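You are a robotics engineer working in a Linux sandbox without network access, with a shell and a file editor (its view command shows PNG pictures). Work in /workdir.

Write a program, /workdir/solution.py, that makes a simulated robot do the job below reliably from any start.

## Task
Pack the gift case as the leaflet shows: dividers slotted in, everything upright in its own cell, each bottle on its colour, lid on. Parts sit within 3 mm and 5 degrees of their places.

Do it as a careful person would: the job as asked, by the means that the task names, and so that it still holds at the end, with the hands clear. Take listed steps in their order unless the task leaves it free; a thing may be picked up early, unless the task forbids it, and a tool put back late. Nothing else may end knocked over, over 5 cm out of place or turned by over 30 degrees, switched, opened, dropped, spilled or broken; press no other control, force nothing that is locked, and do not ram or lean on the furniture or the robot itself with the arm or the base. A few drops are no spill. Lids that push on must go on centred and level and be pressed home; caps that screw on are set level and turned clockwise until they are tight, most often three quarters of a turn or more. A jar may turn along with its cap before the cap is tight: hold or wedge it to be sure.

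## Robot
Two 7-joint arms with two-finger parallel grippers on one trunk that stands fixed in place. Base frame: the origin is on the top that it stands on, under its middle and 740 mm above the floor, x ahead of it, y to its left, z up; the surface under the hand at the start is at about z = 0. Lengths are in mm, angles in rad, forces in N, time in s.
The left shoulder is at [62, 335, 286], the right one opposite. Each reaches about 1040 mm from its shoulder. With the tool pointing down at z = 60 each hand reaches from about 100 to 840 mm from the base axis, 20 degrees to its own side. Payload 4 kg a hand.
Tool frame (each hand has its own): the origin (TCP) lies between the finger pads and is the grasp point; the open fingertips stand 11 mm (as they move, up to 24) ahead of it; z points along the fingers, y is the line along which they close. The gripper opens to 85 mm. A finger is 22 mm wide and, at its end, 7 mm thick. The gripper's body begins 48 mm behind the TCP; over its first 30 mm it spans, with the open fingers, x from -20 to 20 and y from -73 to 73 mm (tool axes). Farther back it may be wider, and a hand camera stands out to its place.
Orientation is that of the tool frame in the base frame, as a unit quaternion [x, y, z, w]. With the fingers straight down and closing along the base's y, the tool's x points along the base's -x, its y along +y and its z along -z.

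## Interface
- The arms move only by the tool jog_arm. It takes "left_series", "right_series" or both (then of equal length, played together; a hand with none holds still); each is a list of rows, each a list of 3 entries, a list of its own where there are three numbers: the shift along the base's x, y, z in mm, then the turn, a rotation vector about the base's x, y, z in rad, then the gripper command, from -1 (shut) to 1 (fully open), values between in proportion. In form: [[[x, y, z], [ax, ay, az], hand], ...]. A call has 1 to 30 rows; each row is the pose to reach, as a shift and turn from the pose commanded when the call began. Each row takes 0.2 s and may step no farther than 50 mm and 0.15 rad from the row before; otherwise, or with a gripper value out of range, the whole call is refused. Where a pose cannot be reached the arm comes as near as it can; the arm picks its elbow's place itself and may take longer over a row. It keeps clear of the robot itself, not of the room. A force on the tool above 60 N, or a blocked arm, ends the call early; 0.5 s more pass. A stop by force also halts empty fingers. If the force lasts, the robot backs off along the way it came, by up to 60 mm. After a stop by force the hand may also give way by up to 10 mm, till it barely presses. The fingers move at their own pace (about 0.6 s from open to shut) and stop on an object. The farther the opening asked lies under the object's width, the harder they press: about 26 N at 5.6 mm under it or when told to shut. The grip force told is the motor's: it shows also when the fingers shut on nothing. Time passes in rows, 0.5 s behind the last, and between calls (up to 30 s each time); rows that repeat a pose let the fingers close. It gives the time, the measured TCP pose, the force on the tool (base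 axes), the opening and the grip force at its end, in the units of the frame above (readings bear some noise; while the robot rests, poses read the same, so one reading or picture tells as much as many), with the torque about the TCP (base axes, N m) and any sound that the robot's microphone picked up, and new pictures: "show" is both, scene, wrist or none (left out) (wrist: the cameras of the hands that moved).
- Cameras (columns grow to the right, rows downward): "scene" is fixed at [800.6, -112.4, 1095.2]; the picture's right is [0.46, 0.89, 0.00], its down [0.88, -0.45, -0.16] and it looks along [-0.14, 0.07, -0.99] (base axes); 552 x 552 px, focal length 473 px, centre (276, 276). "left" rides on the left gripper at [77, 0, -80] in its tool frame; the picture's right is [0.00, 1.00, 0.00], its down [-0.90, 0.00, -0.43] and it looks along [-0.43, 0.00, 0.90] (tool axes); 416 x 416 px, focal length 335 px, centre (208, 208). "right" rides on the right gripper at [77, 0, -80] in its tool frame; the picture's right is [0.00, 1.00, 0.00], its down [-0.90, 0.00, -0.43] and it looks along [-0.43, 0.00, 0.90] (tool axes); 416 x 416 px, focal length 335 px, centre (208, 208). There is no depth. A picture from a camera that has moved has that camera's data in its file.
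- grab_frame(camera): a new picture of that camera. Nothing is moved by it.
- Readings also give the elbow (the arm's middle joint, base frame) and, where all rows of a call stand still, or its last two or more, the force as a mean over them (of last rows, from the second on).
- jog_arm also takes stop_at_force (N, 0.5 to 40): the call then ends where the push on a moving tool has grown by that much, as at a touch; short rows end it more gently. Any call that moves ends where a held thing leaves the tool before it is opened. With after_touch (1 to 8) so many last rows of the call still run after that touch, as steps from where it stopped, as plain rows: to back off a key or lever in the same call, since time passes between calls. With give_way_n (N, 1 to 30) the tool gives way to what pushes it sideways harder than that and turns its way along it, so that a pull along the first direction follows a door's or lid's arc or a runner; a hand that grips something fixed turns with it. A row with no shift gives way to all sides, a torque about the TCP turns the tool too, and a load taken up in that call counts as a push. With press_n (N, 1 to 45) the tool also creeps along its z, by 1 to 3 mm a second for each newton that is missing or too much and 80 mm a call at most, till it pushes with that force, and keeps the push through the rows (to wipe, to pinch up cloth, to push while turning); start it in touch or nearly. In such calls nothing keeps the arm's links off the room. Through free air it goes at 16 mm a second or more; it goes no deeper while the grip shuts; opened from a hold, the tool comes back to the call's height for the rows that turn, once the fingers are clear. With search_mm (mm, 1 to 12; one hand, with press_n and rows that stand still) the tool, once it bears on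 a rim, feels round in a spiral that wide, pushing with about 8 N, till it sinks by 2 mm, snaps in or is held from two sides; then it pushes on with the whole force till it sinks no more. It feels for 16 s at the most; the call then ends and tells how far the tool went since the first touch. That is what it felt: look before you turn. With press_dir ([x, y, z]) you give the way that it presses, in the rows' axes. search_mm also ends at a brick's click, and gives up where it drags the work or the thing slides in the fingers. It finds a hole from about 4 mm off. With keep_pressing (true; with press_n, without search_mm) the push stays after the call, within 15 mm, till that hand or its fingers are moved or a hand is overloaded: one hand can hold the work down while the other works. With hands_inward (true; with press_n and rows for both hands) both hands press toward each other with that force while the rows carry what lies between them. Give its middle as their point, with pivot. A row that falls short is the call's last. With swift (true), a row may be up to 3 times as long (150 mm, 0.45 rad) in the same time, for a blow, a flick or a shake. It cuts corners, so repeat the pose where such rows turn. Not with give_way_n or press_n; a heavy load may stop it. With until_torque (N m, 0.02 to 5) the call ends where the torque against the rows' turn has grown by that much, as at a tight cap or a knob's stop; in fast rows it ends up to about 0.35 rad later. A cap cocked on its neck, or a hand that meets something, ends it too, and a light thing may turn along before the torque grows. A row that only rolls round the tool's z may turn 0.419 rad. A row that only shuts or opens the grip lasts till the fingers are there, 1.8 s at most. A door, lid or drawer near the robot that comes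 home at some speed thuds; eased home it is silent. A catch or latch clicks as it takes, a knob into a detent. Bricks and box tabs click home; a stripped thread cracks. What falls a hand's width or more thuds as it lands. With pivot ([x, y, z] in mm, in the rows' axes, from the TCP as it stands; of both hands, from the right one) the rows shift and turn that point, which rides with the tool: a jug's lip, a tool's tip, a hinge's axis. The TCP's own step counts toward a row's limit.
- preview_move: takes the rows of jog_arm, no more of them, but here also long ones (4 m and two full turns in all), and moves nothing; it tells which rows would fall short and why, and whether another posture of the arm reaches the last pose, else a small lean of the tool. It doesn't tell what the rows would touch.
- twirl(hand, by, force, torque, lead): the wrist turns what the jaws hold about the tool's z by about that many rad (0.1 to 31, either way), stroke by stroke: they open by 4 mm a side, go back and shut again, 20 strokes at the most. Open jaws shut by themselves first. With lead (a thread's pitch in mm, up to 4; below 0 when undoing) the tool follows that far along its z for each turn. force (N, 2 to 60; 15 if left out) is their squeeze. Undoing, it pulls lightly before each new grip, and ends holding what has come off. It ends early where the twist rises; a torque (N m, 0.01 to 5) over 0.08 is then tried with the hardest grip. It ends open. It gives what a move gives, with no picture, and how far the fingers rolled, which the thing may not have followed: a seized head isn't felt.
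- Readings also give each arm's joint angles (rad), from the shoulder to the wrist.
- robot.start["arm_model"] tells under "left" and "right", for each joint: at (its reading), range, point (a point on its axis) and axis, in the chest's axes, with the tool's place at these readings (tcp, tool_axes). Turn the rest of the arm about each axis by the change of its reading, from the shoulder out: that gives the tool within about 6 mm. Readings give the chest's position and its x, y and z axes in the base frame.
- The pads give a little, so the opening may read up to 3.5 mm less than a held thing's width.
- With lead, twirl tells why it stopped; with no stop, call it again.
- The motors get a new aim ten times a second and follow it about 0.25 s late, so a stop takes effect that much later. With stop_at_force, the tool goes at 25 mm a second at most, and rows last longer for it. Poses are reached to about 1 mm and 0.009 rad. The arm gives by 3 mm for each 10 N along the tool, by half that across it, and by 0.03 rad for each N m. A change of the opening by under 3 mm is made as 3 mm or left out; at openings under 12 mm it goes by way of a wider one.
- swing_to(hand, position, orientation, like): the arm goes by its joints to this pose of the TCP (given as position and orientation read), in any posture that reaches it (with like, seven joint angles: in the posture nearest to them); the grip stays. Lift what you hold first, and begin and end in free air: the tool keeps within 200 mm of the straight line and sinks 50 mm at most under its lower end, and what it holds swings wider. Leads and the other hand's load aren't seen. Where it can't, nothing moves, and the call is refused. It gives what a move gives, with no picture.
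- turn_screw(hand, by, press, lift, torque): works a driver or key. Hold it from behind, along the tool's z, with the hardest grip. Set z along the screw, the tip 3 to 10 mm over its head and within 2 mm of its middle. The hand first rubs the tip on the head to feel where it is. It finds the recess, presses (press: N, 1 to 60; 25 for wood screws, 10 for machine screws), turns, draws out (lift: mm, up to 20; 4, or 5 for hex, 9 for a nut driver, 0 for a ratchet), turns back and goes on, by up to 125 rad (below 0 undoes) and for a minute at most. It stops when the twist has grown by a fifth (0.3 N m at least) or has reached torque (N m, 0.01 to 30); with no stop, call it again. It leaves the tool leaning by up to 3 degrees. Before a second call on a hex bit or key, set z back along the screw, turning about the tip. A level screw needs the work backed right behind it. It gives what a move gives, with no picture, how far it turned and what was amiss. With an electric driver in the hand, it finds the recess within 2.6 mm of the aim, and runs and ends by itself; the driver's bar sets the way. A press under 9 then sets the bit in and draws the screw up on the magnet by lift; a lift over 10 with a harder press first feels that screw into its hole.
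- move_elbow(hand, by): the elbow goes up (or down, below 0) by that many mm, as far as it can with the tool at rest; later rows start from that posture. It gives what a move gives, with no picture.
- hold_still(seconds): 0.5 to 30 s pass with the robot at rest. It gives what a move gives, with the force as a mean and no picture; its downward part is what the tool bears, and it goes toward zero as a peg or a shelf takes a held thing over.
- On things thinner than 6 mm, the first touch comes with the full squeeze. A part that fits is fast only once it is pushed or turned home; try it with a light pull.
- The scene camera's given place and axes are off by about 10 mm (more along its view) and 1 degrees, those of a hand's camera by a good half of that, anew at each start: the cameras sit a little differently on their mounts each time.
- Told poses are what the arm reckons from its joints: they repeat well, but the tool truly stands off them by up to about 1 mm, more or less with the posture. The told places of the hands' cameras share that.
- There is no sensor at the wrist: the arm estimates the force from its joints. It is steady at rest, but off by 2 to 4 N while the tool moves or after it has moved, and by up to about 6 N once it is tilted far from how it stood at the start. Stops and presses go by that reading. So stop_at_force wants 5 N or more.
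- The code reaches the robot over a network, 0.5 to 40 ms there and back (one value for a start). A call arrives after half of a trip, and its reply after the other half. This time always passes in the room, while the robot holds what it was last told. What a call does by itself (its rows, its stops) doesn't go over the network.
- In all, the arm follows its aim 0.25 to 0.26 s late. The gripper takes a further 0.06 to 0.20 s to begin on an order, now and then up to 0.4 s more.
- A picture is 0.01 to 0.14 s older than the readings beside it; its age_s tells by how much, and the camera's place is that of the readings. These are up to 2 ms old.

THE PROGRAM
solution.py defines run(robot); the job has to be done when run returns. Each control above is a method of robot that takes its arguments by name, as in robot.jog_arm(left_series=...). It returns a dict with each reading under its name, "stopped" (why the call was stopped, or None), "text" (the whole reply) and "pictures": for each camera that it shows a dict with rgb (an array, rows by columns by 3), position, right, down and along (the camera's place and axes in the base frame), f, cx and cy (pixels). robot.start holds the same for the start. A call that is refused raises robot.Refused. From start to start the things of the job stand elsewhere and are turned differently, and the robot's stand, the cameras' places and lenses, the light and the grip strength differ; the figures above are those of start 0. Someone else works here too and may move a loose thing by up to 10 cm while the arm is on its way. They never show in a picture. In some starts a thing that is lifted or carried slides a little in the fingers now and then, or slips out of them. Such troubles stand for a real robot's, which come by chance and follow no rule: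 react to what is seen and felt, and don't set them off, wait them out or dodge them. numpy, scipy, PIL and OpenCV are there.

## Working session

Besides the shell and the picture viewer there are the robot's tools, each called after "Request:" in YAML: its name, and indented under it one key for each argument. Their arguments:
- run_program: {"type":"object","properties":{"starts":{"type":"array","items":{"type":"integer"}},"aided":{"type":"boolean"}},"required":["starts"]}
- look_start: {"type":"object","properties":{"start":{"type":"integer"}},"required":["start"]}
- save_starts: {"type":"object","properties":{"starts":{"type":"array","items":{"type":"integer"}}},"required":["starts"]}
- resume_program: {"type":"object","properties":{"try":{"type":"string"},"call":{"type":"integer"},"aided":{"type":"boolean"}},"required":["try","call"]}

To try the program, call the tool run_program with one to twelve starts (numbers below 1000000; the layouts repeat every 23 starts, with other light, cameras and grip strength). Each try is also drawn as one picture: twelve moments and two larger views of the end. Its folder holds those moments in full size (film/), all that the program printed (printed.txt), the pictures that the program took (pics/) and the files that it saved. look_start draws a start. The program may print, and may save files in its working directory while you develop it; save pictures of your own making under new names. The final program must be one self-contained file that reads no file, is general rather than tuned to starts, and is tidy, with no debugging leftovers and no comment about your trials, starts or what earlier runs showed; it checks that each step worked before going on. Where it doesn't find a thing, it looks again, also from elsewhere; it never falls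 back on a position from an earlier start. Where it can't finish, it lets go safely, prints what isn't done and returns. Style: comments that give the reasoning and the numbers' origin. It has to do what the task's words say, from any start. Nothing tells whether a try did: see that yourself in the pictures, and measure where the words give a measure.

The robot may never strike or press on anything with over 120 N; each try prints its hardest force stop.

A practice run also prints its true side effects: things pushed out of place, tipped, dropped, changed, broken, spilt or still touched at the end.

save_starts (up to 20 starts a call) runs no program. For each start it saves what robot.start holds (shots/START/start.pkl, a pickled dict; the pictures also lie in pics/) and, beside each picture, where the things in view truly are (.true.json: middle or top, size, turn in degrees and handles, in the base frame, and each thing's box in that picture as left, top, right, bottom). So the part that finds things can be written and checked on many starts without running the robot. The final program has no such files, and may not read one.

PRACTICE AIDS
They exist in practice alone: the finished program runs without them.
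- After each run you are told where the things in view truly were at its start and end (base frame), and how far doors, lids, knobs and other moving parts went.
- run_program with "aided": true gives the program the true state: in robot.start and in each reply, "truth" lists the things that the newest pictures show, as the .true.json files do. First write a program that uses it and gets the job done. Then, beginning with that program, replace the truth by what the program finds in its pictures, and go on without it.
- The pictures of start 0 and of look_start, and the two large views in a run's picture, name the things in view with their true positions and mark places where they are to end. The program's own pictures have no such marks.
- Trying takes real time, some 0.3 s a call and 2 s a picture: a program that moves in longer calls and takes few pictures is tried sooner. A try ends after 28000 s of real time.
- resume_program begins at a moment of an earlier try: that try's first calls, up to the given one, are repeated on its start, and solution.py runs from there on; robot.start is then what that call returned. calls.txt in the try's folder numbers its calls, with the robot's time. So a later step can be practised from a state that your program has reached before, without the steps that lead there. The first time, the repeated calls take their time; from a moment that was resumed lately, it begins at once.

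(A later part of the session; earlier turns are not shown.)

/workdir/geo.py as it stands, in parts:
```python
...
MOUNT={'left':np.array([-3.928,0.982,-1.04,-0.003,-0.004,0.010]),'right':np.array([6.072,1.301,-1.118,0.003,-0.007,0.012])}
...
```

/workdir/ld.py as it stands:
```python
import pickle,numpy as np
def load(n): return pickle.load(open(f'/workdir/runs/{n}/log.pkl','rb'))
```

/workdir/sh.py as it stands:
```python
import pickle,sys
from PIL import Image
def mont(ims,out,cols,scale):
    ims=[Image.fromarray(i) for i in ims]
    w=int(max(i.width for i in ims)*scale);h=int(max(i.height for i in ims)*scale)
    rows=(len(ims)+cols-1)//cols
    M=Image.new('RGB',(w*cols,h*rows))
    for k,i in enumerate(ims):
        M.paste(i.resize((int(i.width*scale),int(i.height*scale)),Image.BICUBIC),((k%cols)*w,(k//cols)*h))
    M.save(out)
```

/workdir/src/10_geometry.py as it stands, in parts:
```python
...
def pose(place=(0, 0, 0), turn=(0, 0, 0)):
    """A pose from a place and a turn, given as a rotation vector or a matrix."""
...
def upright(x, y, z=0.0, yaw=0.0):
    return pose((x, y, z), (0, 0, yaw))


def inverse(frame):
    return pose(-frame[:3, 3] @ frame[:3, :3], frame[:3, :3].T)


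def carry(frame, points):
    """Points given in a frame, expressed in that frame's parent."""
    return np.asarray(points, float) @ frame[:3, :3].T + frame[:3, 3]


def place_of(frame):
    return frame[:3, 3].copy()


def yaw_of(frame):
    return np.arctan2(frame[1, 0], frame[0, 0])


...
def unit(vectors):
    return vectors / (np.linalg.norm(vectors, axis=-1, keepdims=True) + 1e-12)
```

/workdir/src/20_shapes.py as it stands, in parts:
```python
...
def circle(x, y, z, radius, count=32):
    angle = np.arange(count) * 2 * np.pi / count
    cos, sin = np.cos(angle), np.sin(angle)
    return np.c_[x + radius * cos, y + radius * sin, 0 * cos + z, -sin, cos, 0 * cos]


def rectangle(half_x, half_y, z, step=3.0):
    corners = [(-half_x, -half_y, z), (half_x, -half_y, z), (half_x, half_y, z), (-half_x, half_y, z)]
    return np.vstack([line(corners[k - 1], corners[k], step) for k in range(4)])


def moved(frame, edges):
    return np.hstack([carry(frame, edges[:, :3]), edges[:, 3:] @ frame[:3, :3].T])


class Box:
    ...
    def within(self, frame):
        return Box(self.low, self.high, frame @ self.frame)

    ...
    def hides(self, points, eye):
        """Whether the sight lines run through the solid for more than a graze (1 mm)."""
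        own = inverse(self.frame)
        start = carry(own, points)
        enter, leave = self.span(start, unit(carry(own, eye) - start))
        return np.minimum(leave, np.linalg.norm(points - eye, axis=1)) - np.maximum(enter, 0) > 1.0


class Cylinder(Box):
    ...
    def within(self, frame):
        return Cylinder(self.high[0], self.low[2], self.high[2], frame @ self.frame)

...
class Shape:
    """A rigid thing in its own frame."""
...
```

```bash
cd /workdir && cat > src/30_vision.py <<'E'

# ------------------------------------------------------------------------------------------
# Vision: things are first searched for in top-down maps, then fitted edge by edge
# ------------------------------------------------------------------------------------------

# A hand camera's place in its tool frame as the robot's data sheet gives it (columns: the
# picture's right, its down, its line of sight). The true mount is calibrated at run time.
NOMINAL_MOUNT = pose((77, 0, -80), [[0, -0.9022, -0.4314], [1, 0, 0], [0, -0.4314, 0.9022]])


def fingers(opening):
    """The fingers in the tool frame, with 2 mm to spare for the doubt about the mount."""
    tip = fingertip(opening) + 2
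    inner = max(opening / 2 - 2, 0)
    return [box for side in (-1, 1) for box in (
        Box((-13, side * inner, -20), (13, side * (opening / 2 + 15), tip)),
        Box((-22, side * inner, -80), (22, side * (opening / 2 + 45), tip - 38)))]


def fingertip(opening):
    """How far the tips stand ahead of the TCP: 24 mm when shut, 11 mm when fully open."""
    return 24 - 13 * (opening / 85) ** 2


class View:
    """A hand camera's picture together with the pose that it was taken from."""

    def __init__(self, hand, reply):
        picture = reply["pictures"][hand.side]
        # The camera's axes are told with more digits than the tool's quaternion.
        axes = np.array([picture["right"], picture["down"], picture["along"]]).T
        self.tool = pose(reply[hand.side + "_position"],
                         Rotation.from_matrix(axes @ NOMINAL_MOUNT[:3, :3].T).as_matrix())
        self.hand = hand
        self.rgb = np.asarray(picture["rgb"], np.float32)
        # Exposure differs between cameras, so edges are judged at a common brightness.
        gain = np.clip(128 / (self.rgb.mean() + 1), 0.7, 3.0)
        self.smooth = cv2.GaussianBlur(self.rgb * np.float32(gain), (0, 0), 0.7)
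        self.focal = picture["f"]
        self.centre = np.array([picture["cx"], picture["cy"]]) - 0.5
        self.fingers = [box.within(self.tool) for box in fingers(reply[hand.side + "_width"])]

    @property
    def camera(self):
        return self.tool @ self.hand.mount

    def project(self, points, camera=None):
        camera = self.camera if camera is None else camera
        local = (points - camera[:3, 3]) @ camera[:3, :3]
        return local[..., :2] / np.maximum(local[..., 2:], 1.0) * self.focal + self.centre

    def sees(self, points, solids=(), camera=None):
        camera = self.camera if camera is None else camera
        pixels = self.project(points, camera)
        seen = ((pixels > 3) & (pixels < np.array(self.rgb.shape[1::-1]) - 4)).all(1)
        for solid in [*self.fingers, *solids]:
            if seen.any():
                seen[seen] = ~solid.hides(points[seen], camera[:3, 3])
        return seen

    def colours(self, points, solids=()):
        """The colours at those of the points that are in sight."""
        pixels = np.round(self.project(points[self.sees(points, solids)])).astype(int)
        return self.rgb[pixels[:, 1], pixels[:, 0]]

    def find_edges(self, pixels, normals, reach):
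        """For each pixel, the offset along its normal to the best edge within reach (NaN: none)."""
        step = 0.25
        offsets = np.arange(-reach - 1, reach + 1 + step / 2, step)
        profile = 0
        for aside in (-1.2, 0, 1.2):  # three parallel lines average the grain out
            start = pixels + aside * normals[:, ::-1] * (1, -1)
            grid = (start[:, None] + offsets[:, None] * normals[:, None]).astype(np.float32)
            profile = profile + cv2.remap(self.smooth, grid, None, cv2.INTER_CUBIC,
                                          borderMode=cv2.BORDER_REPLICATE) / 3
        slope = np.linalg.norm(profile[:, 4:] - profile[:, :-4], axis=2)  # per pixel
        offsets = offsets[4:-4]
        before, here, after = slope[:, :-4], slope[:, 2:-2], slope[:, 4:]
        peak = (here >= slope[:, 1:-3]) & (here >= slope[:, 3:-1]) & (here > 5)  # grain stays under 5
        merit = peak * here / (here + 15) * np.exp(-0.7 * (offsets / reach) ** 2)
        rows, best = np.arange(len(pixels)), merit.argmax(1)
        a, b, c = before[rows, best], here[rows, best], after[rows, best]
        fine = np.clip(step * (c - a) / np.maximum(2 * b - a - c, 1e-6), -step, step)
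        return np.where(peak[rows, best], offsets[best] + fine, np.nan)


class Fit:
    """Fits parameters so that shapes' edges fall on the edges in pictures.

    `stage(x)` lists what is to be matched as (view, camera pose, shape, shape's pose). `doubt`
    is the standard deviation of each parameter about its start value. The search along each
    edge's normal narrows through `reaches` (pixels), and stray edges are weighted down.
    """

    def __init__(self, stage, start, doubt, reaches=(6, 4, 2.5, 1.5, 1.5), solids=()):
        start, doubt = np.array(start, float), np.array(doubt, float)
        self.stage, self.x = stage, start.copy()
        for reach in reaches:
            self.match(reach, solids)
            for _ in range(3):
                miss = self.misses(self.x)
                slopes = np.array([self.misses(self.x + 1e-3 * d) - miss for d in np.diag(doubt)]) * 1e3
                # Neighbouring samples err alike, so each counts as no better than 0.6 px.
                weighted = slopes / (1 + (3.5 * miss / reach) ** 2) ** 2 / max(0.6, reach / 3) ** 2
                normal = weighted @ slopes.T + np.eye(len(doubt))
                self.x = self.x - doubt * np.linalg.solve(
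                    normal, weighted @ miss + (self.x - start) / doubt)
        self.doubt = doubt * np.sqrt(np.diag(np.linalg.inv(normal)))
        self.match(2.0, solids)
        hits = np.split(abs(self.misses(self.x)) < 0.9, np.cumsum([len(m[0]) for m in self.matches])[:-1])
        self.hits = np.array([hit.sum() for hit in hits])

    def match(self, reach, solids):
        entries = self.stage(self.x)
        self.matches, self.in_sight = [], np.zeros(len(entries), int)
        for k, (view, camera, shape, frame) in enumerate(entries):
            blocking = [*solids] + [solid.within(where) for other, _, thing, where in entries
                                    if other is view for solid in thing.solids]
            edges = moved(frame, shape.edges)
            pixels = view.project(edges[:, :3], camera)
            along = view.project(edges[:, :3] + edges[:, 3:], camera) - pixels
            # An edge seen almost end on (under 0.25 px a mm) has no usable direction.
            chosen = np.flatnonzero(view.sees(edges[:, :3], blocking, camera)
                                    & (np.linalg.norm(along, axis=1) > 0.25))
            normals = unit(along[chosen, ::-1] * (1, -1))
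            offsets = view.find_edges(pixels[chosen], normals, reach) if len(chosen) else np.zeros(0)
            found = ~np.isnan(offsets)
            targets = pixels[chosen] + offsets[:, None] * normals
            self.matches.append((shape.edges[chosen[found], :3], targets[found], normals[found]))
            self.in_sight[k] = len(chosen)

    def misses(self, x):
        return np.concatenate([
            ((view.project(carry(frame, points), camera) - targets) * normals).sum(1)
            for (view, camera, _, frame), (points, targets, normals) in zip(self.stage(x), self.matches)])

    def support(self, entries=slice(None)):
        """The share of the edges in sight that the pictures bear out; 0 with too few in sight."""
        in_sight = self.in_sight[entries].sum()
        return self.hits[entries].sum() / in_sight if in_sight >= 12 else 0.0


def fit_upright(views, shape, frame, doubt=(5, 5, 0.5, 0.05), **options):
    """Fits x, y, z and yaw of a thing that stands upright; gives its pose and the fit."""
    fit = Fit(lambda x: [(view, view.camera, shape, upright(*x)) for view in views],
              [*place_of(frame), yaw_of(frame)], doubt, **options)
    return upright(*fit.x), fit


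class EdgeMaps:
    """Several pictures' edges, laid on level planes at 1 mm a cell and averaged.

    Edges that lie in such a plane fall on each other, while all others smear out. A cell holds
    strength and direction as (cos 2a, sin 2a), so that light-dark and dark-light count alike.
    """

    def __init__(self, views, low, high, blur=1.2):
        self.views, self.low, self.blur, self.planes = views, np.array(low, float), blur, {}
        self.grid = np.stack(np.meshgrid(np.arange(low[0], high[0]), np.arange(low[1], high[1]),
                                         indexing="ij"), -1).astype(float)

    def plane(self, z):
        if z not in self.planes:
            size = self.grid.shape[:2]
            points = np.dstack([self.grid, np.full(size, z)])
            coarse = points[2::4, 2::4]
            total, count = np.zeros((*size, 2), np.float32), np.zeros(size, np.float32)
            for view in self.views:
                seen = view.sees(coarse.reshape(-1, 3)).reshape(coarse.shape[:2])
                if not seen.any():
                    continue
                seen = cv2.resize(cv2.erode(seen.astype(np.float32), np.ones((2, 2))), size[::-1])
                flat = cv2.remap(view.smooth, view.project(points).astype(np.float32), None,
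                                 cv2.INTER_LINEAR, borderMode=cv2.BORDER_REPLICATE)
                gx, gy = np.gradient(flat, axis=(0, 1))
                doubled = np.dstack([(gx * gx - gy * gy).sum(2), 2 * (gx * gy).sum(2)])
                strength = np.linalg.norm(doubled, axis=2, keepdims=True)
                total += seen[..., None] * doubled / (strength + 8.0 ** 2)  # half marks at 8 levels a mm
                count += seen
            self.planes[z] = cv2.GaussianBlur(total / (count[..., None] + 0.3), (0, 0), self.blur)
        return self.planes[z]

    def score(self, edges, yaw):
        """How well level edges match, from -1 to 1, with their origin in each cell."""
        edges = moved(upright(0, 0, 0, yaw), edges)
        half = np.ceil(abs(edges[:, :2]).max(0)).astype(int) + 1
        total = 0
        for z in np.unique(edges[:, 2]):
            level = edges[edges[:, 2] == z]
            stencil = np.zeros((*(2 * half + 1), 2), np.float32)
            cells = np.round(level[:, :2]).astype(int) + half
            np.add.at(stencil, tuple(cells.T),
                      np.c_[level[:, 4] ** 2 - level[:, 3] ** 2, -2 * level[:, 3] * level[:, 4]])
            padded = np.pad(self.plane(z), [(half[0],) * 2, (half[1],) * 2, (0, 0)])
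            total = total + cv2.matchTemplate(padded, stencil, cv2.TM_CCORR)
        return total / len(edges)

    def search(self, edges, yaws=(0.0,), count=1, apart=20):
        """The best matches as (score, pose), best first and at least `apart` mm from each other."""
        best, best_yaw = np.full(self.grid.shape[:2], -1.0), np.zeros(self.grid.shape[:2])
        for yaw in yaws:
            score = self.score(edges, yaw)
            best_yaw[score > best] = yaw
            best = np.maximum(best, score)
        found = []
        for _ in range(count):
            cell = np.unravel_index(best.argmax(), best.shape)
            found.append((best[cell], upright(*self.grid[cell], 0, best_yaw[cell])))
            best[np.linalg.norm(self.grid - self.grid[cell], axis=2) < apart] = -1
        return found

E
cat > dev.py <<'E'
import glob,pickle,time,sys
exec(''.join(open(f).read() for f in sorted(glob.glob('/workdir/src/*.py'))))
from ld import load
from sh import mont
np.set_printoptions(precision=2,suppress=True,linewidth=200)
class H:
    def __init__(s,side): s.side=side; s.mount=NOMINAL_MOUNT.copy()
def draw(view,shapes,scale=2,camera=None,solids=()):
    im=cv2.resize(view.rgb.astype(np.uint8),None,fx=scale,fy=scale,interpolation=cv2.INTER_CUBIC)
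    sol=[*solids]+[s for sh in shapes for s in sh.solids]
    for sh,col in zip(shapes,[(0,255,255),(255,0,255),(0,255,0),(255,0,0),(0,0,255)]*9):
        P=sh.edges[:,:3]; P=P[view.sees(P,sol,camera)]
        for u in view.project(P,camera): cv2.circle(im,tuple(np.round(((u+.5)*scale-.5)*16).astype(int)),12,col,-1,cv2.LINE_AA,4)
    return im
E
cat > t1.py <<'E'
from dev import *
DOTS=Shape([circle(22.5*i,45*j,14,16) for i in (-1,1) for j in range(-2,3) if (i,j)!=(1,0)],
  [Box((s*43.5,-120,8),(s*50,120,57)) for s in (-1,1)]+[Box((-50,s*111,8),(50,s*120,57)) for s in (-1,1)])
out={}
for n in ['007_start0']+['008_start%d'%k for k in (1,2,3,8,18,6)]:
    L=load(n); hs={s:H(s) for s in ('left','right')}
    V=[(t,View(hs[s],o)) for t,s,o in L if t in('survey','cal')]
    ld=[t for _,_,o in L for t in o['truth'] if 'long' in t['name']][0]['centre']; C=np.array(ld[:2])+[-35,290]
    t0=time.time()
    sv=[v for t,v in V if t=='survey']
    if sv:
        m=EdgeMaps(sv,(300,-300),(720,400),blur=2.5)
        r=m.search(np.vstack([DOTS.edges,rectangle(48.5,119.5,58)]),np.arange(-1.57,1.57,.05),count=2,apart=30)
        print(n,[(round(s,2),place_of(f)[:2]-C,round(yaw_of(f),2)) for s,f in r],time.time()-t0)
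        F=r[0][1]
    else: F=upright(*C)
    for s in hs:
        vs=[v for t,v in V if t=='cal' and v.hand.side==s]
        if not vs: continue
        t0=time.time()
        fit=Fit(lambda x:[(v,v.tool@NOMINAL_MOUNT@pose(x[4:7],x[7:10]),DOTS,upright(*x[:4])) for v in vs],[*place_of(F),yaw_of(F),0,0,0,0,0,0],[10,10,1,.05,5,5,5,.015,.015,.015],reaches=(16,16,12,8,5,3,2,1.5))
        print('  ',s,fit.x[:3]-[*C,0],fit.x[3]*1e3,fit.x[4:7],fit.x[7:]*1e3,'doubt',fit.doubt*[1,1,1,1e3,1,1,1,1e3,1e3,1e3],fit.hits/fit.in_sight,round(time.time()-t0,2))
        out[n,s]=fit.x
pickle.dump(out,open('cal.pkl','wb'))
E
python t1.py
```

```text
008_start1 [(np.float64(0.46), array([ 2., -5.]), np.float64(-0.02)), (np.float64(0.29), array([ 3., 40.]), np.float64(-0.02))] 3.164818048477173
   left [-0.08 -0.25  0.39] 10.364827186523586 [ 1.06 -2.74  6.81] [-3.84  0.72 -6.81] doubt [0.03 0.03 0.19 5.05 0.37 0.25 0.2  0.99 1.69 4.88] [1. 1. 1. 1. 1.] 0.2
   right [ 0.11 -0.32  1.41] -0.3565848400880815 [ 8.86 -2.08 10.66] [1.09 4.04 3.26] doubt [0.03 0.04 0.2  5.16 0.38 0.28 0.21 1.07 1.71 4.98] [0.94 1.   0.86 0.97 0.93] 0.2
008_start2 [(np.float64(0.4), array([2., 2.]), np.float64(0.03)), (np.float64(0.25), array([ 1., 47.]), np.float64(0.03))] 2.935927629470825
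   left [-0.27 -0.3   0.64] 3.3285635297477993 [-1.05  0.3  -2.81] [-1.64 -2.52  1.15] doubt [0.03 0.03 0.18 5.13 0.38 0.26 0.19 0.99 1.7  4.96] [1. 1. 1. 1. 1.] 0.19
   right [-0.08 -0.21 -0.84] 8.938947204997639 [ 5.24 -6.29  9.93] [ 1.69  0.43 -3.86] doubt [0.03 0.03 0.22 5.5  0.43 0.29 0.22 1.12 1.87 5.31] [0.98 0.97 0.97 0.96 0.99] 0.19
008_start3 [(np.float64(0.36), array([-3.,  2.]), np.float64(0.03)), (np.float64(0.24), array([-4., 47.]), np.float64(0.03))] 3.016448497772217
   left [-0.11 -0.19  0.7 ] 0.711372837732881 [ -1.63   4.17 -14.05] [ 1.91  2.56 -5.92] doubt [0.03 0.03 0.21 5.45 0.42 0.3  0.21 1.09 1.78 5.28] [1.   1.   1.   1.   0.99] 0.21
   right [0.19 0.25 0.58] 6.1487799707157285 [-0.14 -1.8  -2.08] [ 0.87  5.68 -0.85] doubt [0.03 0.04 0.24 6.22 0.46 0.34 0.25 1.26 1.99 6.03] [0.74 0.92 0.77 0.82 0.87] 0.21
008_start8 [(np.float64(0.43), array([1., 6.]), np.float64(-0.02)), (np.float64(0.28), array([ 0., 51.]), np.float64(0.03))] 3.0086891651153564
   left [-0.   -0.1   0.21] -6.825725987583937 [-4.86  0.14 -5.45] [2.81 0.06 4.52] doubt [0.03 0.03 0.18 5.61 0.41 0.27 0.19 0.99 1.83 5.4 ] [1. 1. 1. 1. 1.] 0.2
   right [ 0.37  0.14 -0.35] -6.336567873164787 [-1.96  0.96 -2.37] [  6.27 -13.09  -6.02] doubt [0.03 0.04 0.22 5.9  0.46 0.3  0.23 1.14 1.98 5.7 ] [0.99 0.98 0.97 0.93 0.95] 0.2
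008_start18 [(np.float64(0.4), array([-2.,  1.]), np.float64(-0.02)), (np.float64(0.27), array([-1., 46.]), np.float64(-0.02))] 3.0670323371887207
   left [-0.22 -0.21  0.12] -7.3733890774700415 [ 0.95 -4.08 -7.22] [-11.03  -2.54   3.89] doubt [0.03 0.04 0.23 5.83 0.49 0.31 0.23 1.15 2.03 5.6 ] [1.   0.99 1.   0.98 0.96] 0.22
   right [-0.39  0.1   0.67] 2.665284114155272 [1.29 8.16 4.02] [-3.15  9.48 -5.98] doubt [0.03 0.04 0.21 5.4  0.4  0.3  0.22 1.13 1.81 5.24] [0.98 0.95 0.91 0.98 0.95] 0.2
008_start6 [(np.float64(0.47), array([4., 1.]), np.float64(-0.02)), (np.float64(0.31), array([ 3., 46.]), np.float64(0.03))] 2.9263272285461426
   left [-0.16 -0.49  0.32] -15.384882496332269 [ 2.74 -2.99 -4.79] [-2.22 -9.39 19.91] doubt [0.03 0.03 0.2  5.5  0.43 0.29 0.21 1.07 1.86 5.31] [1.   1.   1.   1.   0.99] 0.21
   right [-0.2  -0.36 -0.25] -7.651031623423251 [-3.42 -1.06 -5.59] [10.46  3.77  2.74] doubt [0.05 0.06 0.37 2.36 0.46 0.63 0.36 2.16 1.58 2.35] [0.97 0.94 0.99 1.   1.  ] 0.22
```

```bash
cd /workdir && cat > t2.py <<'E'
from dev import *
DOTS=Shape([circle(22.5*i,45*j,14,16) for i in (-1,1) for j in range(-2,3) if (i,j)!=(1,0)],
  [Box((s*43.5,-120,8),(s*50,120,57)) for s in (-1,1)]+[Box((-50,s*111,8),(50,s*120,57)) for s in (-1,1)])
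cal=pickle.load(open('cal.pkl','rb')); out={}
for n in ['008_start%d'%k for k in (1,2,3,8,18,6)]:
    L=load(n); hs={s:H(s) for s in ('left','right')}
    V=[(t,View(hs[s],o)) for t,s,o in L if t in('survey','cal','long over')]
    ld=[t for _,_,o in L for t in o['truth'] if 'long' in t['name']][0]['centre']; C=np.array(ld[:2])+[-35,290]
    for s in hs:
      for fd in (1e-6,0.02):
        vs=[v for t,v in V if v.hand.side==s]
        def stage(x):
            for v in vs: v.focal=334.8*(1+x[10])
            return [(v,v.tool@NOMINAL_MOUNT@pose(x[4:7],x[7:10]),DOTS,upright(*x[:4])) for v in vs]
        fit=Fit(stage,[*cal[n,s],0],[10,10,1,.05,5,5,5,.015,.015,.015,fd],reaches=(5,3,2,1.5,1.5))
        print(n,s,fit.x[:3]-[*C,0],round(fit.x[3]*1e3,1),fit.x[4:7],fit.x[7:10]*1e3,'f%',round(fit.x[10]*100,2),'+-',round(fit.doubt[10]*100,2),'yaw+-',round(fit.doubt[3]*1e3,1),'rms',np.median(abs(fit.misses(fit.x))).round(3))
        if fd<1e-3: out[n,s]=fit.x[:10]
pickle.dump(out,open('cal2.pkl','wb'))
E
python t2.py
```

```text
008_start1 left [-0.07 -0.28  0.24] 7.6 [ 0.25 -2.29  7.03] [-1.95  3.36 -3.68] f% -0.0 +- 0.0 yaw+- 1.1 rms 0.261
008_start1 left [-0.08 -0.28  0.22] 7.7 [ 0.18 -2.24  7.47] [-1.76  3.62 -3.77] f% -0.16 +- 0.25 yaw+- 1.1 rms 0.259
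008_start1 right [ 0.18 -0.32  1.5 ] 2.0 [ 9.03 -1.78 10.97] [2.49 3.35 0.52] f% 0.0 +- 0.0 yaw+- 0.8 rms 0.343
008_start1 right [ 0.17 -0.31  1.42] 2.5 [ 8.81 -1.84  9.63] [2.25 4.2  0.51] f% 0.57 +- 0.16 yaw+- 0.8 rms 0.345
008_start2 left [-0.26 -0.3   0.61] -0.5 [-1.05  0.63 -2.75] [-0.36 -2.94  4.94] f% -0.0 +- 0.0 yaw+- 0.7 rms 0.212
008_start2 left [-0.26 -0.31  0.61] -0.4 [-1.08  0.63 -2.66] [-0.35 -2.83  4.92] f% -0.04 +- 0.21 yaw+- 0.7 rms 0.21
008_start2 right [-0.04 -0.26 -1.1 ] -1.7 [ 7.08 -6.41 10.33] [ 1.33 -6.92  5.8 ] f% -0.0 +- 0.0 yaw+- 0.8 rms 0.34
008_start2 right [-0.03 -0.26 -0.98] -2.3 [ 7.21 -6.28 10.98] [ 1.77 -7.47  6.19] f% -0.3 +- 0.16 yaw+- 0.8 rms 0.344
008_start3 left [-0.11 -0.15  0.81] 0.2 [ -0.74   3.74 -14.22] [ 0.23 -0.36 -6.17] f% -0.0 +- 0.0 yaw+- 0.8 rms 0.257
008_start3 left [-0.11 -0.16  0.92] 0.2 [ -1.1    3.85 -12.79] [ 0.58  0.78 -5.94] f% -0.55 +- 0.22 yaw+- 0.8 rms 0.254
008_start3 right [0.21 0.31 0.89] -3.9 [ 2.34 -2.   -2.43] [-0.07 -3.47  7.55] f% 0.0 +- 0.0 yaw+- 1.0 rms 0.443
008_start3 right [0.21 0.31 0.88] -3.8 [ 2.34 -2.04 -2.55] [-0.22 -3.45  7.44] f% 0.05 +- 0.18 yaw+- 1.1 rms 0.446
008_start8 left [-0.01 -0.1   0.39] 1.1 [-5.75 -0.27 -5.62] [ 0.99  3.91 -2.74] f% -0.0 +- 0.0 yaw+- 0.8 rms 0.208
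008_start8 left [-0.01 -0.1   0.41] 1.4 [-5.95 -0.2  -4.78] [ 1.25  4.62 -2.87] f% -0.32 +- 0.21 yaw+- 0.8 rms 0.204
008_start8 right [ 0.4   0.31 -0.11] -1.0 [-2.89  1.72 -2.43] [  8.86  -9.74 -10.89] f% 0.0 +- 0.0 yaw+- 1.0 rms 0.365
008_start8 right [ 0.38  0.31 -0.14] -0.9 [-3.05  1.81 -2.87] [  9.15  -9.18 -10.76] f% 0.17 +- 0.19 yaw+- 1.0 rms 0.364
008_start18 left [-0.21 -0.19 -0.02] -3.9 [ 1.97 -4.13 -7.16] [-11.04  -5.53  -0.4 ] f% -0.0 +- 0.0 yaw+- 0.8 rms 0.352
008_start18 left [-0.21 -0.15  0.17] -3.4 [ 1.73 -4.23 -5.68] [-11.61  -4.71  -0.77] f% -0.6 +- 0.17 yaw+- 0.8 rms 0.342
008_start18 right [-0.36  0.07  1.04] -4.0 [1.4  7.45 3.67] [-6.1   8.04  0.65] f% 0.0 +- 0.0 yaw+- 0.8 rms 0.34
008_start18 right [-0.37  0.08  0.91] -4.1 [1.27 7.45 3.28] [-6.01  8.45  0.87] f% 0.2 +- 0.18 yaw+- 0.8 rms 0.342
008_start6 left [-0.17 -0.5   0.53] 3.1 [ 1.42 -3.22 -4.96] [-3.12 -3.03  2.27] f% 0.0 +- 0.0 yaw+- 1.1 rms 0.289
008_start6 left [-0.17 -0.49  0.53] 2.7 [ 1.56 -3.33 -5.52] [-3.52 -3.52  2.58] f% 0.21 +- 0.3 yaw+- 1.2 rms 0.288
008_start6 right [-0.24 -0.42 -0.11] -4.3 [-2.75 -1.86 -5.62] [ 7.41  1.68 -0.47] f% -0.0 +- 0.0 yaw+- 0.7 rms 0.313
008_start6 right [-0.24 -0.43 -0.14] -4.2 [-2.69 -1.84 -4.81] [ 7.55  1.48 -0.62] f% -0.29 +- 0.2 yaw+- 0.7 rms 0.318
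```

```bash
cd /workdir && cat > t3.py <<'E'
from dev import *
def dots(r): return Shape([circle(22.5*i,45*j,14,r) for i in (-1,1) for j in range(-2,3) if (i,j)!=(1,0)],
  [Box((s*43.5,-120,8),(s*50,120,57)) for s in (-1,1)]+[Box((-50,s*111,8),(50,s*120,57)) for s in (-1,1)])
cal=pickle.load(open('cal2.pkl','rb'))
for n in ['008_start%d'%k for k in (1,2,18)]:
    L=load(n); hs={s:H(s) for s in ('left','right')}
    for s in hs: x=cal[n,s]; hs[s].mount=NOMINAL_MOUNT@pose(x[4:7],x[7:10])
    ld=[t for _,_,o in L for t in o['truth'] if 'long' in t['name']][0]['centre']; C=np.array(ld[:2])+[-35,290]
    for t,s,o in L:
        if t not in('survey','cal','long over','long done'): continue
        v=View(hs[s],o); r=[]
        for rad in (15.8,16,16.2):
            F,fit=fit_upright([v],dots(rad),upright(*C),(5,5,3,.05))
            if fit.support()>0: r.append(np.median(abs(fit.misses(fit.x))))
        if r: print(n,t,s,fit.in_sight,fit.x[:3]-[*C,0],round(fit.x[3]*1e3,1),np.array(r),o['pictures'][s]['age_s'],round(yaw_of(v.tool),2))
E
python t3.py
```

```text
008_start1 survey left [87] [ 2.39  1.21 -1.67] 3.9 [0.15 0.15 0.18] 0.083 -3.14
008_start1 survey left [253] [ 0.31 -0.8  -1.6 ] 6.7 [0.11 0.24 0.35] 0.089 -3.14
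008_start1 survey right [51] [-1.52 -0.31  1.13] 16.4 [0.1  0.17 0.21] 0.095 -3.14
008_start1 survey right [253] [ 0.32 -0.05  0.86] 2.5 [0.17 0.28 0.4 ] 0.093 -3.14
008_start1 cal right [288] [ 0.55 -0.15  0.4 ] 2.3 [0.07 0.26 0.45] 0.079 3.14
008_start1 cal right [288] [-0.05 -0.65  0.03] 2.2 [0.12 0.27 0.42] 0.094 1.57
008_start1 cal right [288] [ 0.38 -0.68  0.61] 2.1 [0.09 0.29 0.48] 0.105 0.0
008_start1 cal right [252] [-0.05 -0.36  0.71] 1.8 [0.13 0.26 0.37] 0.085 0.79
008_start1 cal right [288] [ 0.34 -1.26  0.  ] 2.3 [0.11 0.29 0.45] 0.086 2.36
008_start1 cal left [288] [ 0.02 -0.32 -0.1 ] 6.8 [0.09 0.24 0.43] 0.094 -3.14
008_start1 cal left [288] [-0.07 -0.17 -0.8 ] 7.5 [0.09 0.25 0.4 ] 0.087 -1.57
008_start1 cal left [288] [-0.1  -0.39 -0.58] 8.4 [0.08 0.22 0.37] 0.103 0.0
008_start1 cal left [260] [ 0.06 -0.34 -0.37] 7.5 [0.08 0.23 0.37] 0.082 -0.79
008_start1 cal left [288] [ 0.36  0.17 -0.45] 8.8 [0.07 0.24 0.45] 0.094 -2.35
008_start1 long over right [184] [ 0.41 -0.79  0.93] -0.8 [0.09 0.24 0.59] 0.08 1.57
008_start1 long done right [253] [-0.16 -1.18 -0.57] 3.1 [0.08 0.26 0.49] 0.086 1.57
008_start2 survey left [90] [-0.25 -0.49  0.04] -1.2 [0.1  0.17 0.22] 0.029 -3.14
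008_start2 survey left [253] [-0.04 -0.36 -0.64] -0.2 [0.09 0.22 0.31] 0.052 -3.14
008_start2 survey right [43] [-1.69 -1.23 -0.27] 15.7 [0.16 0.1  0.11] 0.042 3.14
008_start2 survey right [253] [-0.4  -0.24 -1.14] -1.0 [0.24 0.32 0.45] 0.028 3.14
008_start2 cal right [288] [ 0.07 -0.47 -1.57] -0.7 [0.16 0.33 0.51] 0.024 -3.14
008_start2 cal right [288] [ 0.02 -0.78 -2.14] -1.9 [0.19 0.36 0.55] 0.045 1.58
008_start2 cal right [288] [-0.18 -0.09 -1.9 ] -1.3 [0.18 0.36 0.55] 0.034 -0.0
008_start2 cal right [252] [ 0.17 -0.35 -1.41] -2.1 [0.19 0.31 0.45] 0.054 0.79
008_start2 cal right [288] [ 0.37 -0.49 -1.7 ] -1.7 [0.18 0.38 0.51] 0.041 2.36
008_start2 cal left [288] [-0.18 -0.34  0.18] -0.6 [0.05 0.2  0.39] 0.042 -3.14
008_start2 cal left [288] [-0.13  0.09 -0.74] -1.0 [0.06 0.2  0.34] 0.053 -1.57
008_start2 cal left [288] [-0.32 -0.38 -0.36] -0.2 [0.07 0.2  0.4 ] 0.042 -0.0
008_start2 cal left [260] [-0.26 -0.29 -0.16] -1.3 [0.07 0.19 0.34] 0.029 -0.78
008_start2 cal left [288] [ 0.07 -0.22 -0.17] 0.8 [0.06 0.2  0.37] 0.043 -2.36
008_start2 long over right [198] [ 0.18  0.26 -0.59] -2.5 [0.1  0.27 0.48] 0.038 1.57
008_start2 long done right [275] [-0.04 -0.53 -1.97] -3.0 [0.12 0.32 0.55] 0.053 1.57
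008_start18 survey left [235] [-0.23 -1.03 -2.78] -8.5 [0.27 0.4  0.54] 0.041 3.14
008_start18 survey left [288] [ 0.42 -0.09 -1.64] -5.2 [0.23 0.36 0.47] 0.051 -3.14
008_start18 survey right [162] [-0.61  0.78 -0.86] 4.3 [0.26 0.36 0.48] 0.021 3.14
008_start18 cal right [288] [-0.39 -0.01  0.12] -3.3 [0.17 0.35 0.56] 0.024 -3.14
008_start18 cal right [288] [-0.39 -0.24 -0.08] -4.0 [0.18 0.31 0.52] 0.043 1.57
008_start18 cal right [288] [-0.18  0.13  0.92] -3.9 [0.18 0.33 0.55] 0.042 -0.0
008_start18 cal right [268] [ 0.23 -0.04  1.01] -2.3 [0.19 0.36 0.52] 0.027 0.79
008_start18 cal right [288] [-0.02 -0.09  0.33] -4.2 [0.18 0.33 0.57] 0.025 2.36
008_start18 cal left [288] [ 0.09 -0.35 -0.35] -2.9 [0.15 0.33 0.5 ] 0.049 -3.14
008_start18 cal left [288] [-0.12  0.06 -0.98] -4.4 [0.19 0.3  0.46] 0.048 -1.57
008_start18 cal left [288] [-0.01  0.08 -0.84] -4.1 [0.16 0.32 0.55] 0.048 0.0
008_start18 cal left [260] [-0.01 -0.01 -0.04] -6.5 [0.19 0.29 0.47] 0.043 -0.79
008_start18 cal left [273] [-0.03 -0.29 -0.95] -3.3 [0.17 0.34 0.54] 0.04 -2.36
008_start18 long over right [159] [-0.24  0.3   1.03] -3.5 [0.13 0.31 0.53] 0.025 1.57
008_start18 long done right [220] [-0.49  0.46  0.99] -4.1 [0.13 0.27 0.46] 0.043 1.57
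```

```bash
cd /workdir && cat > xs.py <<'E'
from dev import *
def dots(r): return Shape([circle(22.5*i,45*j,14,r) for i in (-1,1) for j in range(-2,3) if (i,j)!=(1,0)],
  [Box((s*43.5,-120,8),(s*50,120,57)) for s in (-1,1)]+[Box((-50,s*111,8),(50,s*120,57)) for s in (-1,1)])
cal=pickle.load(open('cal2.pkl','rb')); cams=[]
def add(v,C):
    F,fit=fit_upright([v],dots(15.7),upright(*C),(5,5,3,.05),reaches=(8,5,3,2,1.5))
    if fit.in_sight[0]>90 and fit.support()>.85: cams.append((v,inverse(F)@v.camera))
for n in ['008_start%d'%k for k in (1,2,8,18,6)]:
    L=load(n); hs={s:H(s) for s in ('left','right')}
    for s in hs: x=cal[n,s]; hs[s].mount=NOMINAL_MOUNT@pose(x[4:7],x[7:10])
    ld=[t for _,_,o in L for t in o['truth'] if 'long' in t['name']][0]['centre']; C=np.array(ld[:2])+[-35,290]
    for t,s,o in L:
        if t in('survey','cal'): add(View(hs[s],o),C)
import geo
hs={s:H(s) for s in ('left','right')}
for s in hs: hs[s].mount=NOMINAL_MOUNT@pose(geo.MOUNT[s][:3],geo.MOUNT[s][3:])
for f in ('005','006'):
  for o in pickle.load(open(f'runs/{f}_start0/shots.pkl','rb')).values():
    for s in o['pictures']:
        if s+'_position' in o: add(View(hs[s],o),[525,-30])
print(len(cams))
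def section(sides,ur,zr,ts,res=16):
    u,z=np.meshgrid(np.arange(*ur,1/res),np.arange(zr[1],zr[0],-1/res)); acc=np.zeros(u.shape); byang={}
    for v,c in cams:
      for a,b in sides:
        P=u[...,None]*np.array(a)+z[...,None]*[0,0,1.]
        s=0;n=0
        for t in ts:
            Q=P+t*np.array(b)
            if not v.sees(Q[[0,0,-1,-1],[0,-1,0,-1]],camera=c).all(): continue
            uv=v.project(Q[::4,::4],c).astype(np.float32)
            if uv[...,1].max()>290: continue
            s=s+cv2.remap(v.rgb,uv,None,cv2.INTER_CUBIC); n+=1
        if n<3: continue
        s=cv2.resize(s/n,u.shape[::-1],interpolation=cv2.INTER_CUBIC)
        s=cv2.GaussianBlur(s,(0,0),2)
        g=np.sqrt((cv2.Sobel(s,-1,1,0)**2+cv2.Sobel(s,-1,0,1)**2).sum(-1))
        ang=round(np.degrees(np.arctan2(c[:3,3]@a-np.mean(ur),c[2,3]-50))/6)
        byang.setdefault(ang,[]).append(g/(g+15))
    print({k:len(v) for k,v in sorted(byang.items())})
    acc=sum(np.mean(v,0) for v in byang.values())
    acc=(255*(acc/acc.max())**2).astype(np.uint8)
    im=np.dstack([acc]*3)
    for x in np.arange(np.ceil(ur[0]/5)*5,ur[1],5): im[::6,int((x-ur[0])*res)]=(0,255,255); cv2.putText(im,str(int(x)),(int((x-ur[0])*res)+2,14),0,.45,(255,255,0))
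    for zz in np.arange(np.ceil(zr[0]/5+.01)*5,zr[1],5): im[int((zr[1]-zz)*res),::6]=(0,255,255); cv2.putText(im,str(int(zz)),(2,int((zr[1]-zz)*res)-2),0,.45,(255,255,0))
    return im
ts=[t for t in np.arange(-100,101,9.) if abs((t%45)-22.5)>6]
ims=[section([([1,0,0],[0,1,0]),([-1,0,0],[0,1,0])],(36,64),(4,66),ts),
section([([0,1,0],[1,0,0]),([0,-1,0],[1,0,0])],(104,132),(4,66),[t for t in np.arange(-36,39,8.) if abs(t)>6])]
cv2.imwrite('v/a.png',np.hstack(ims)[...,::-1])
E
python xs.py
```

```text
87
{-7: 1, -6: 4, -5: 23, -4: 14, -3: 27, -2: 36, -1: 22, 0: 10, 1: 9, 2: 22}
{-11: 1, -9: 1, -7: 5, -5: 19, -4: 12, -3: 7, -2: 17, -1: 6, 0: 7, 2: 3, 3: 2, 4: 1}
```

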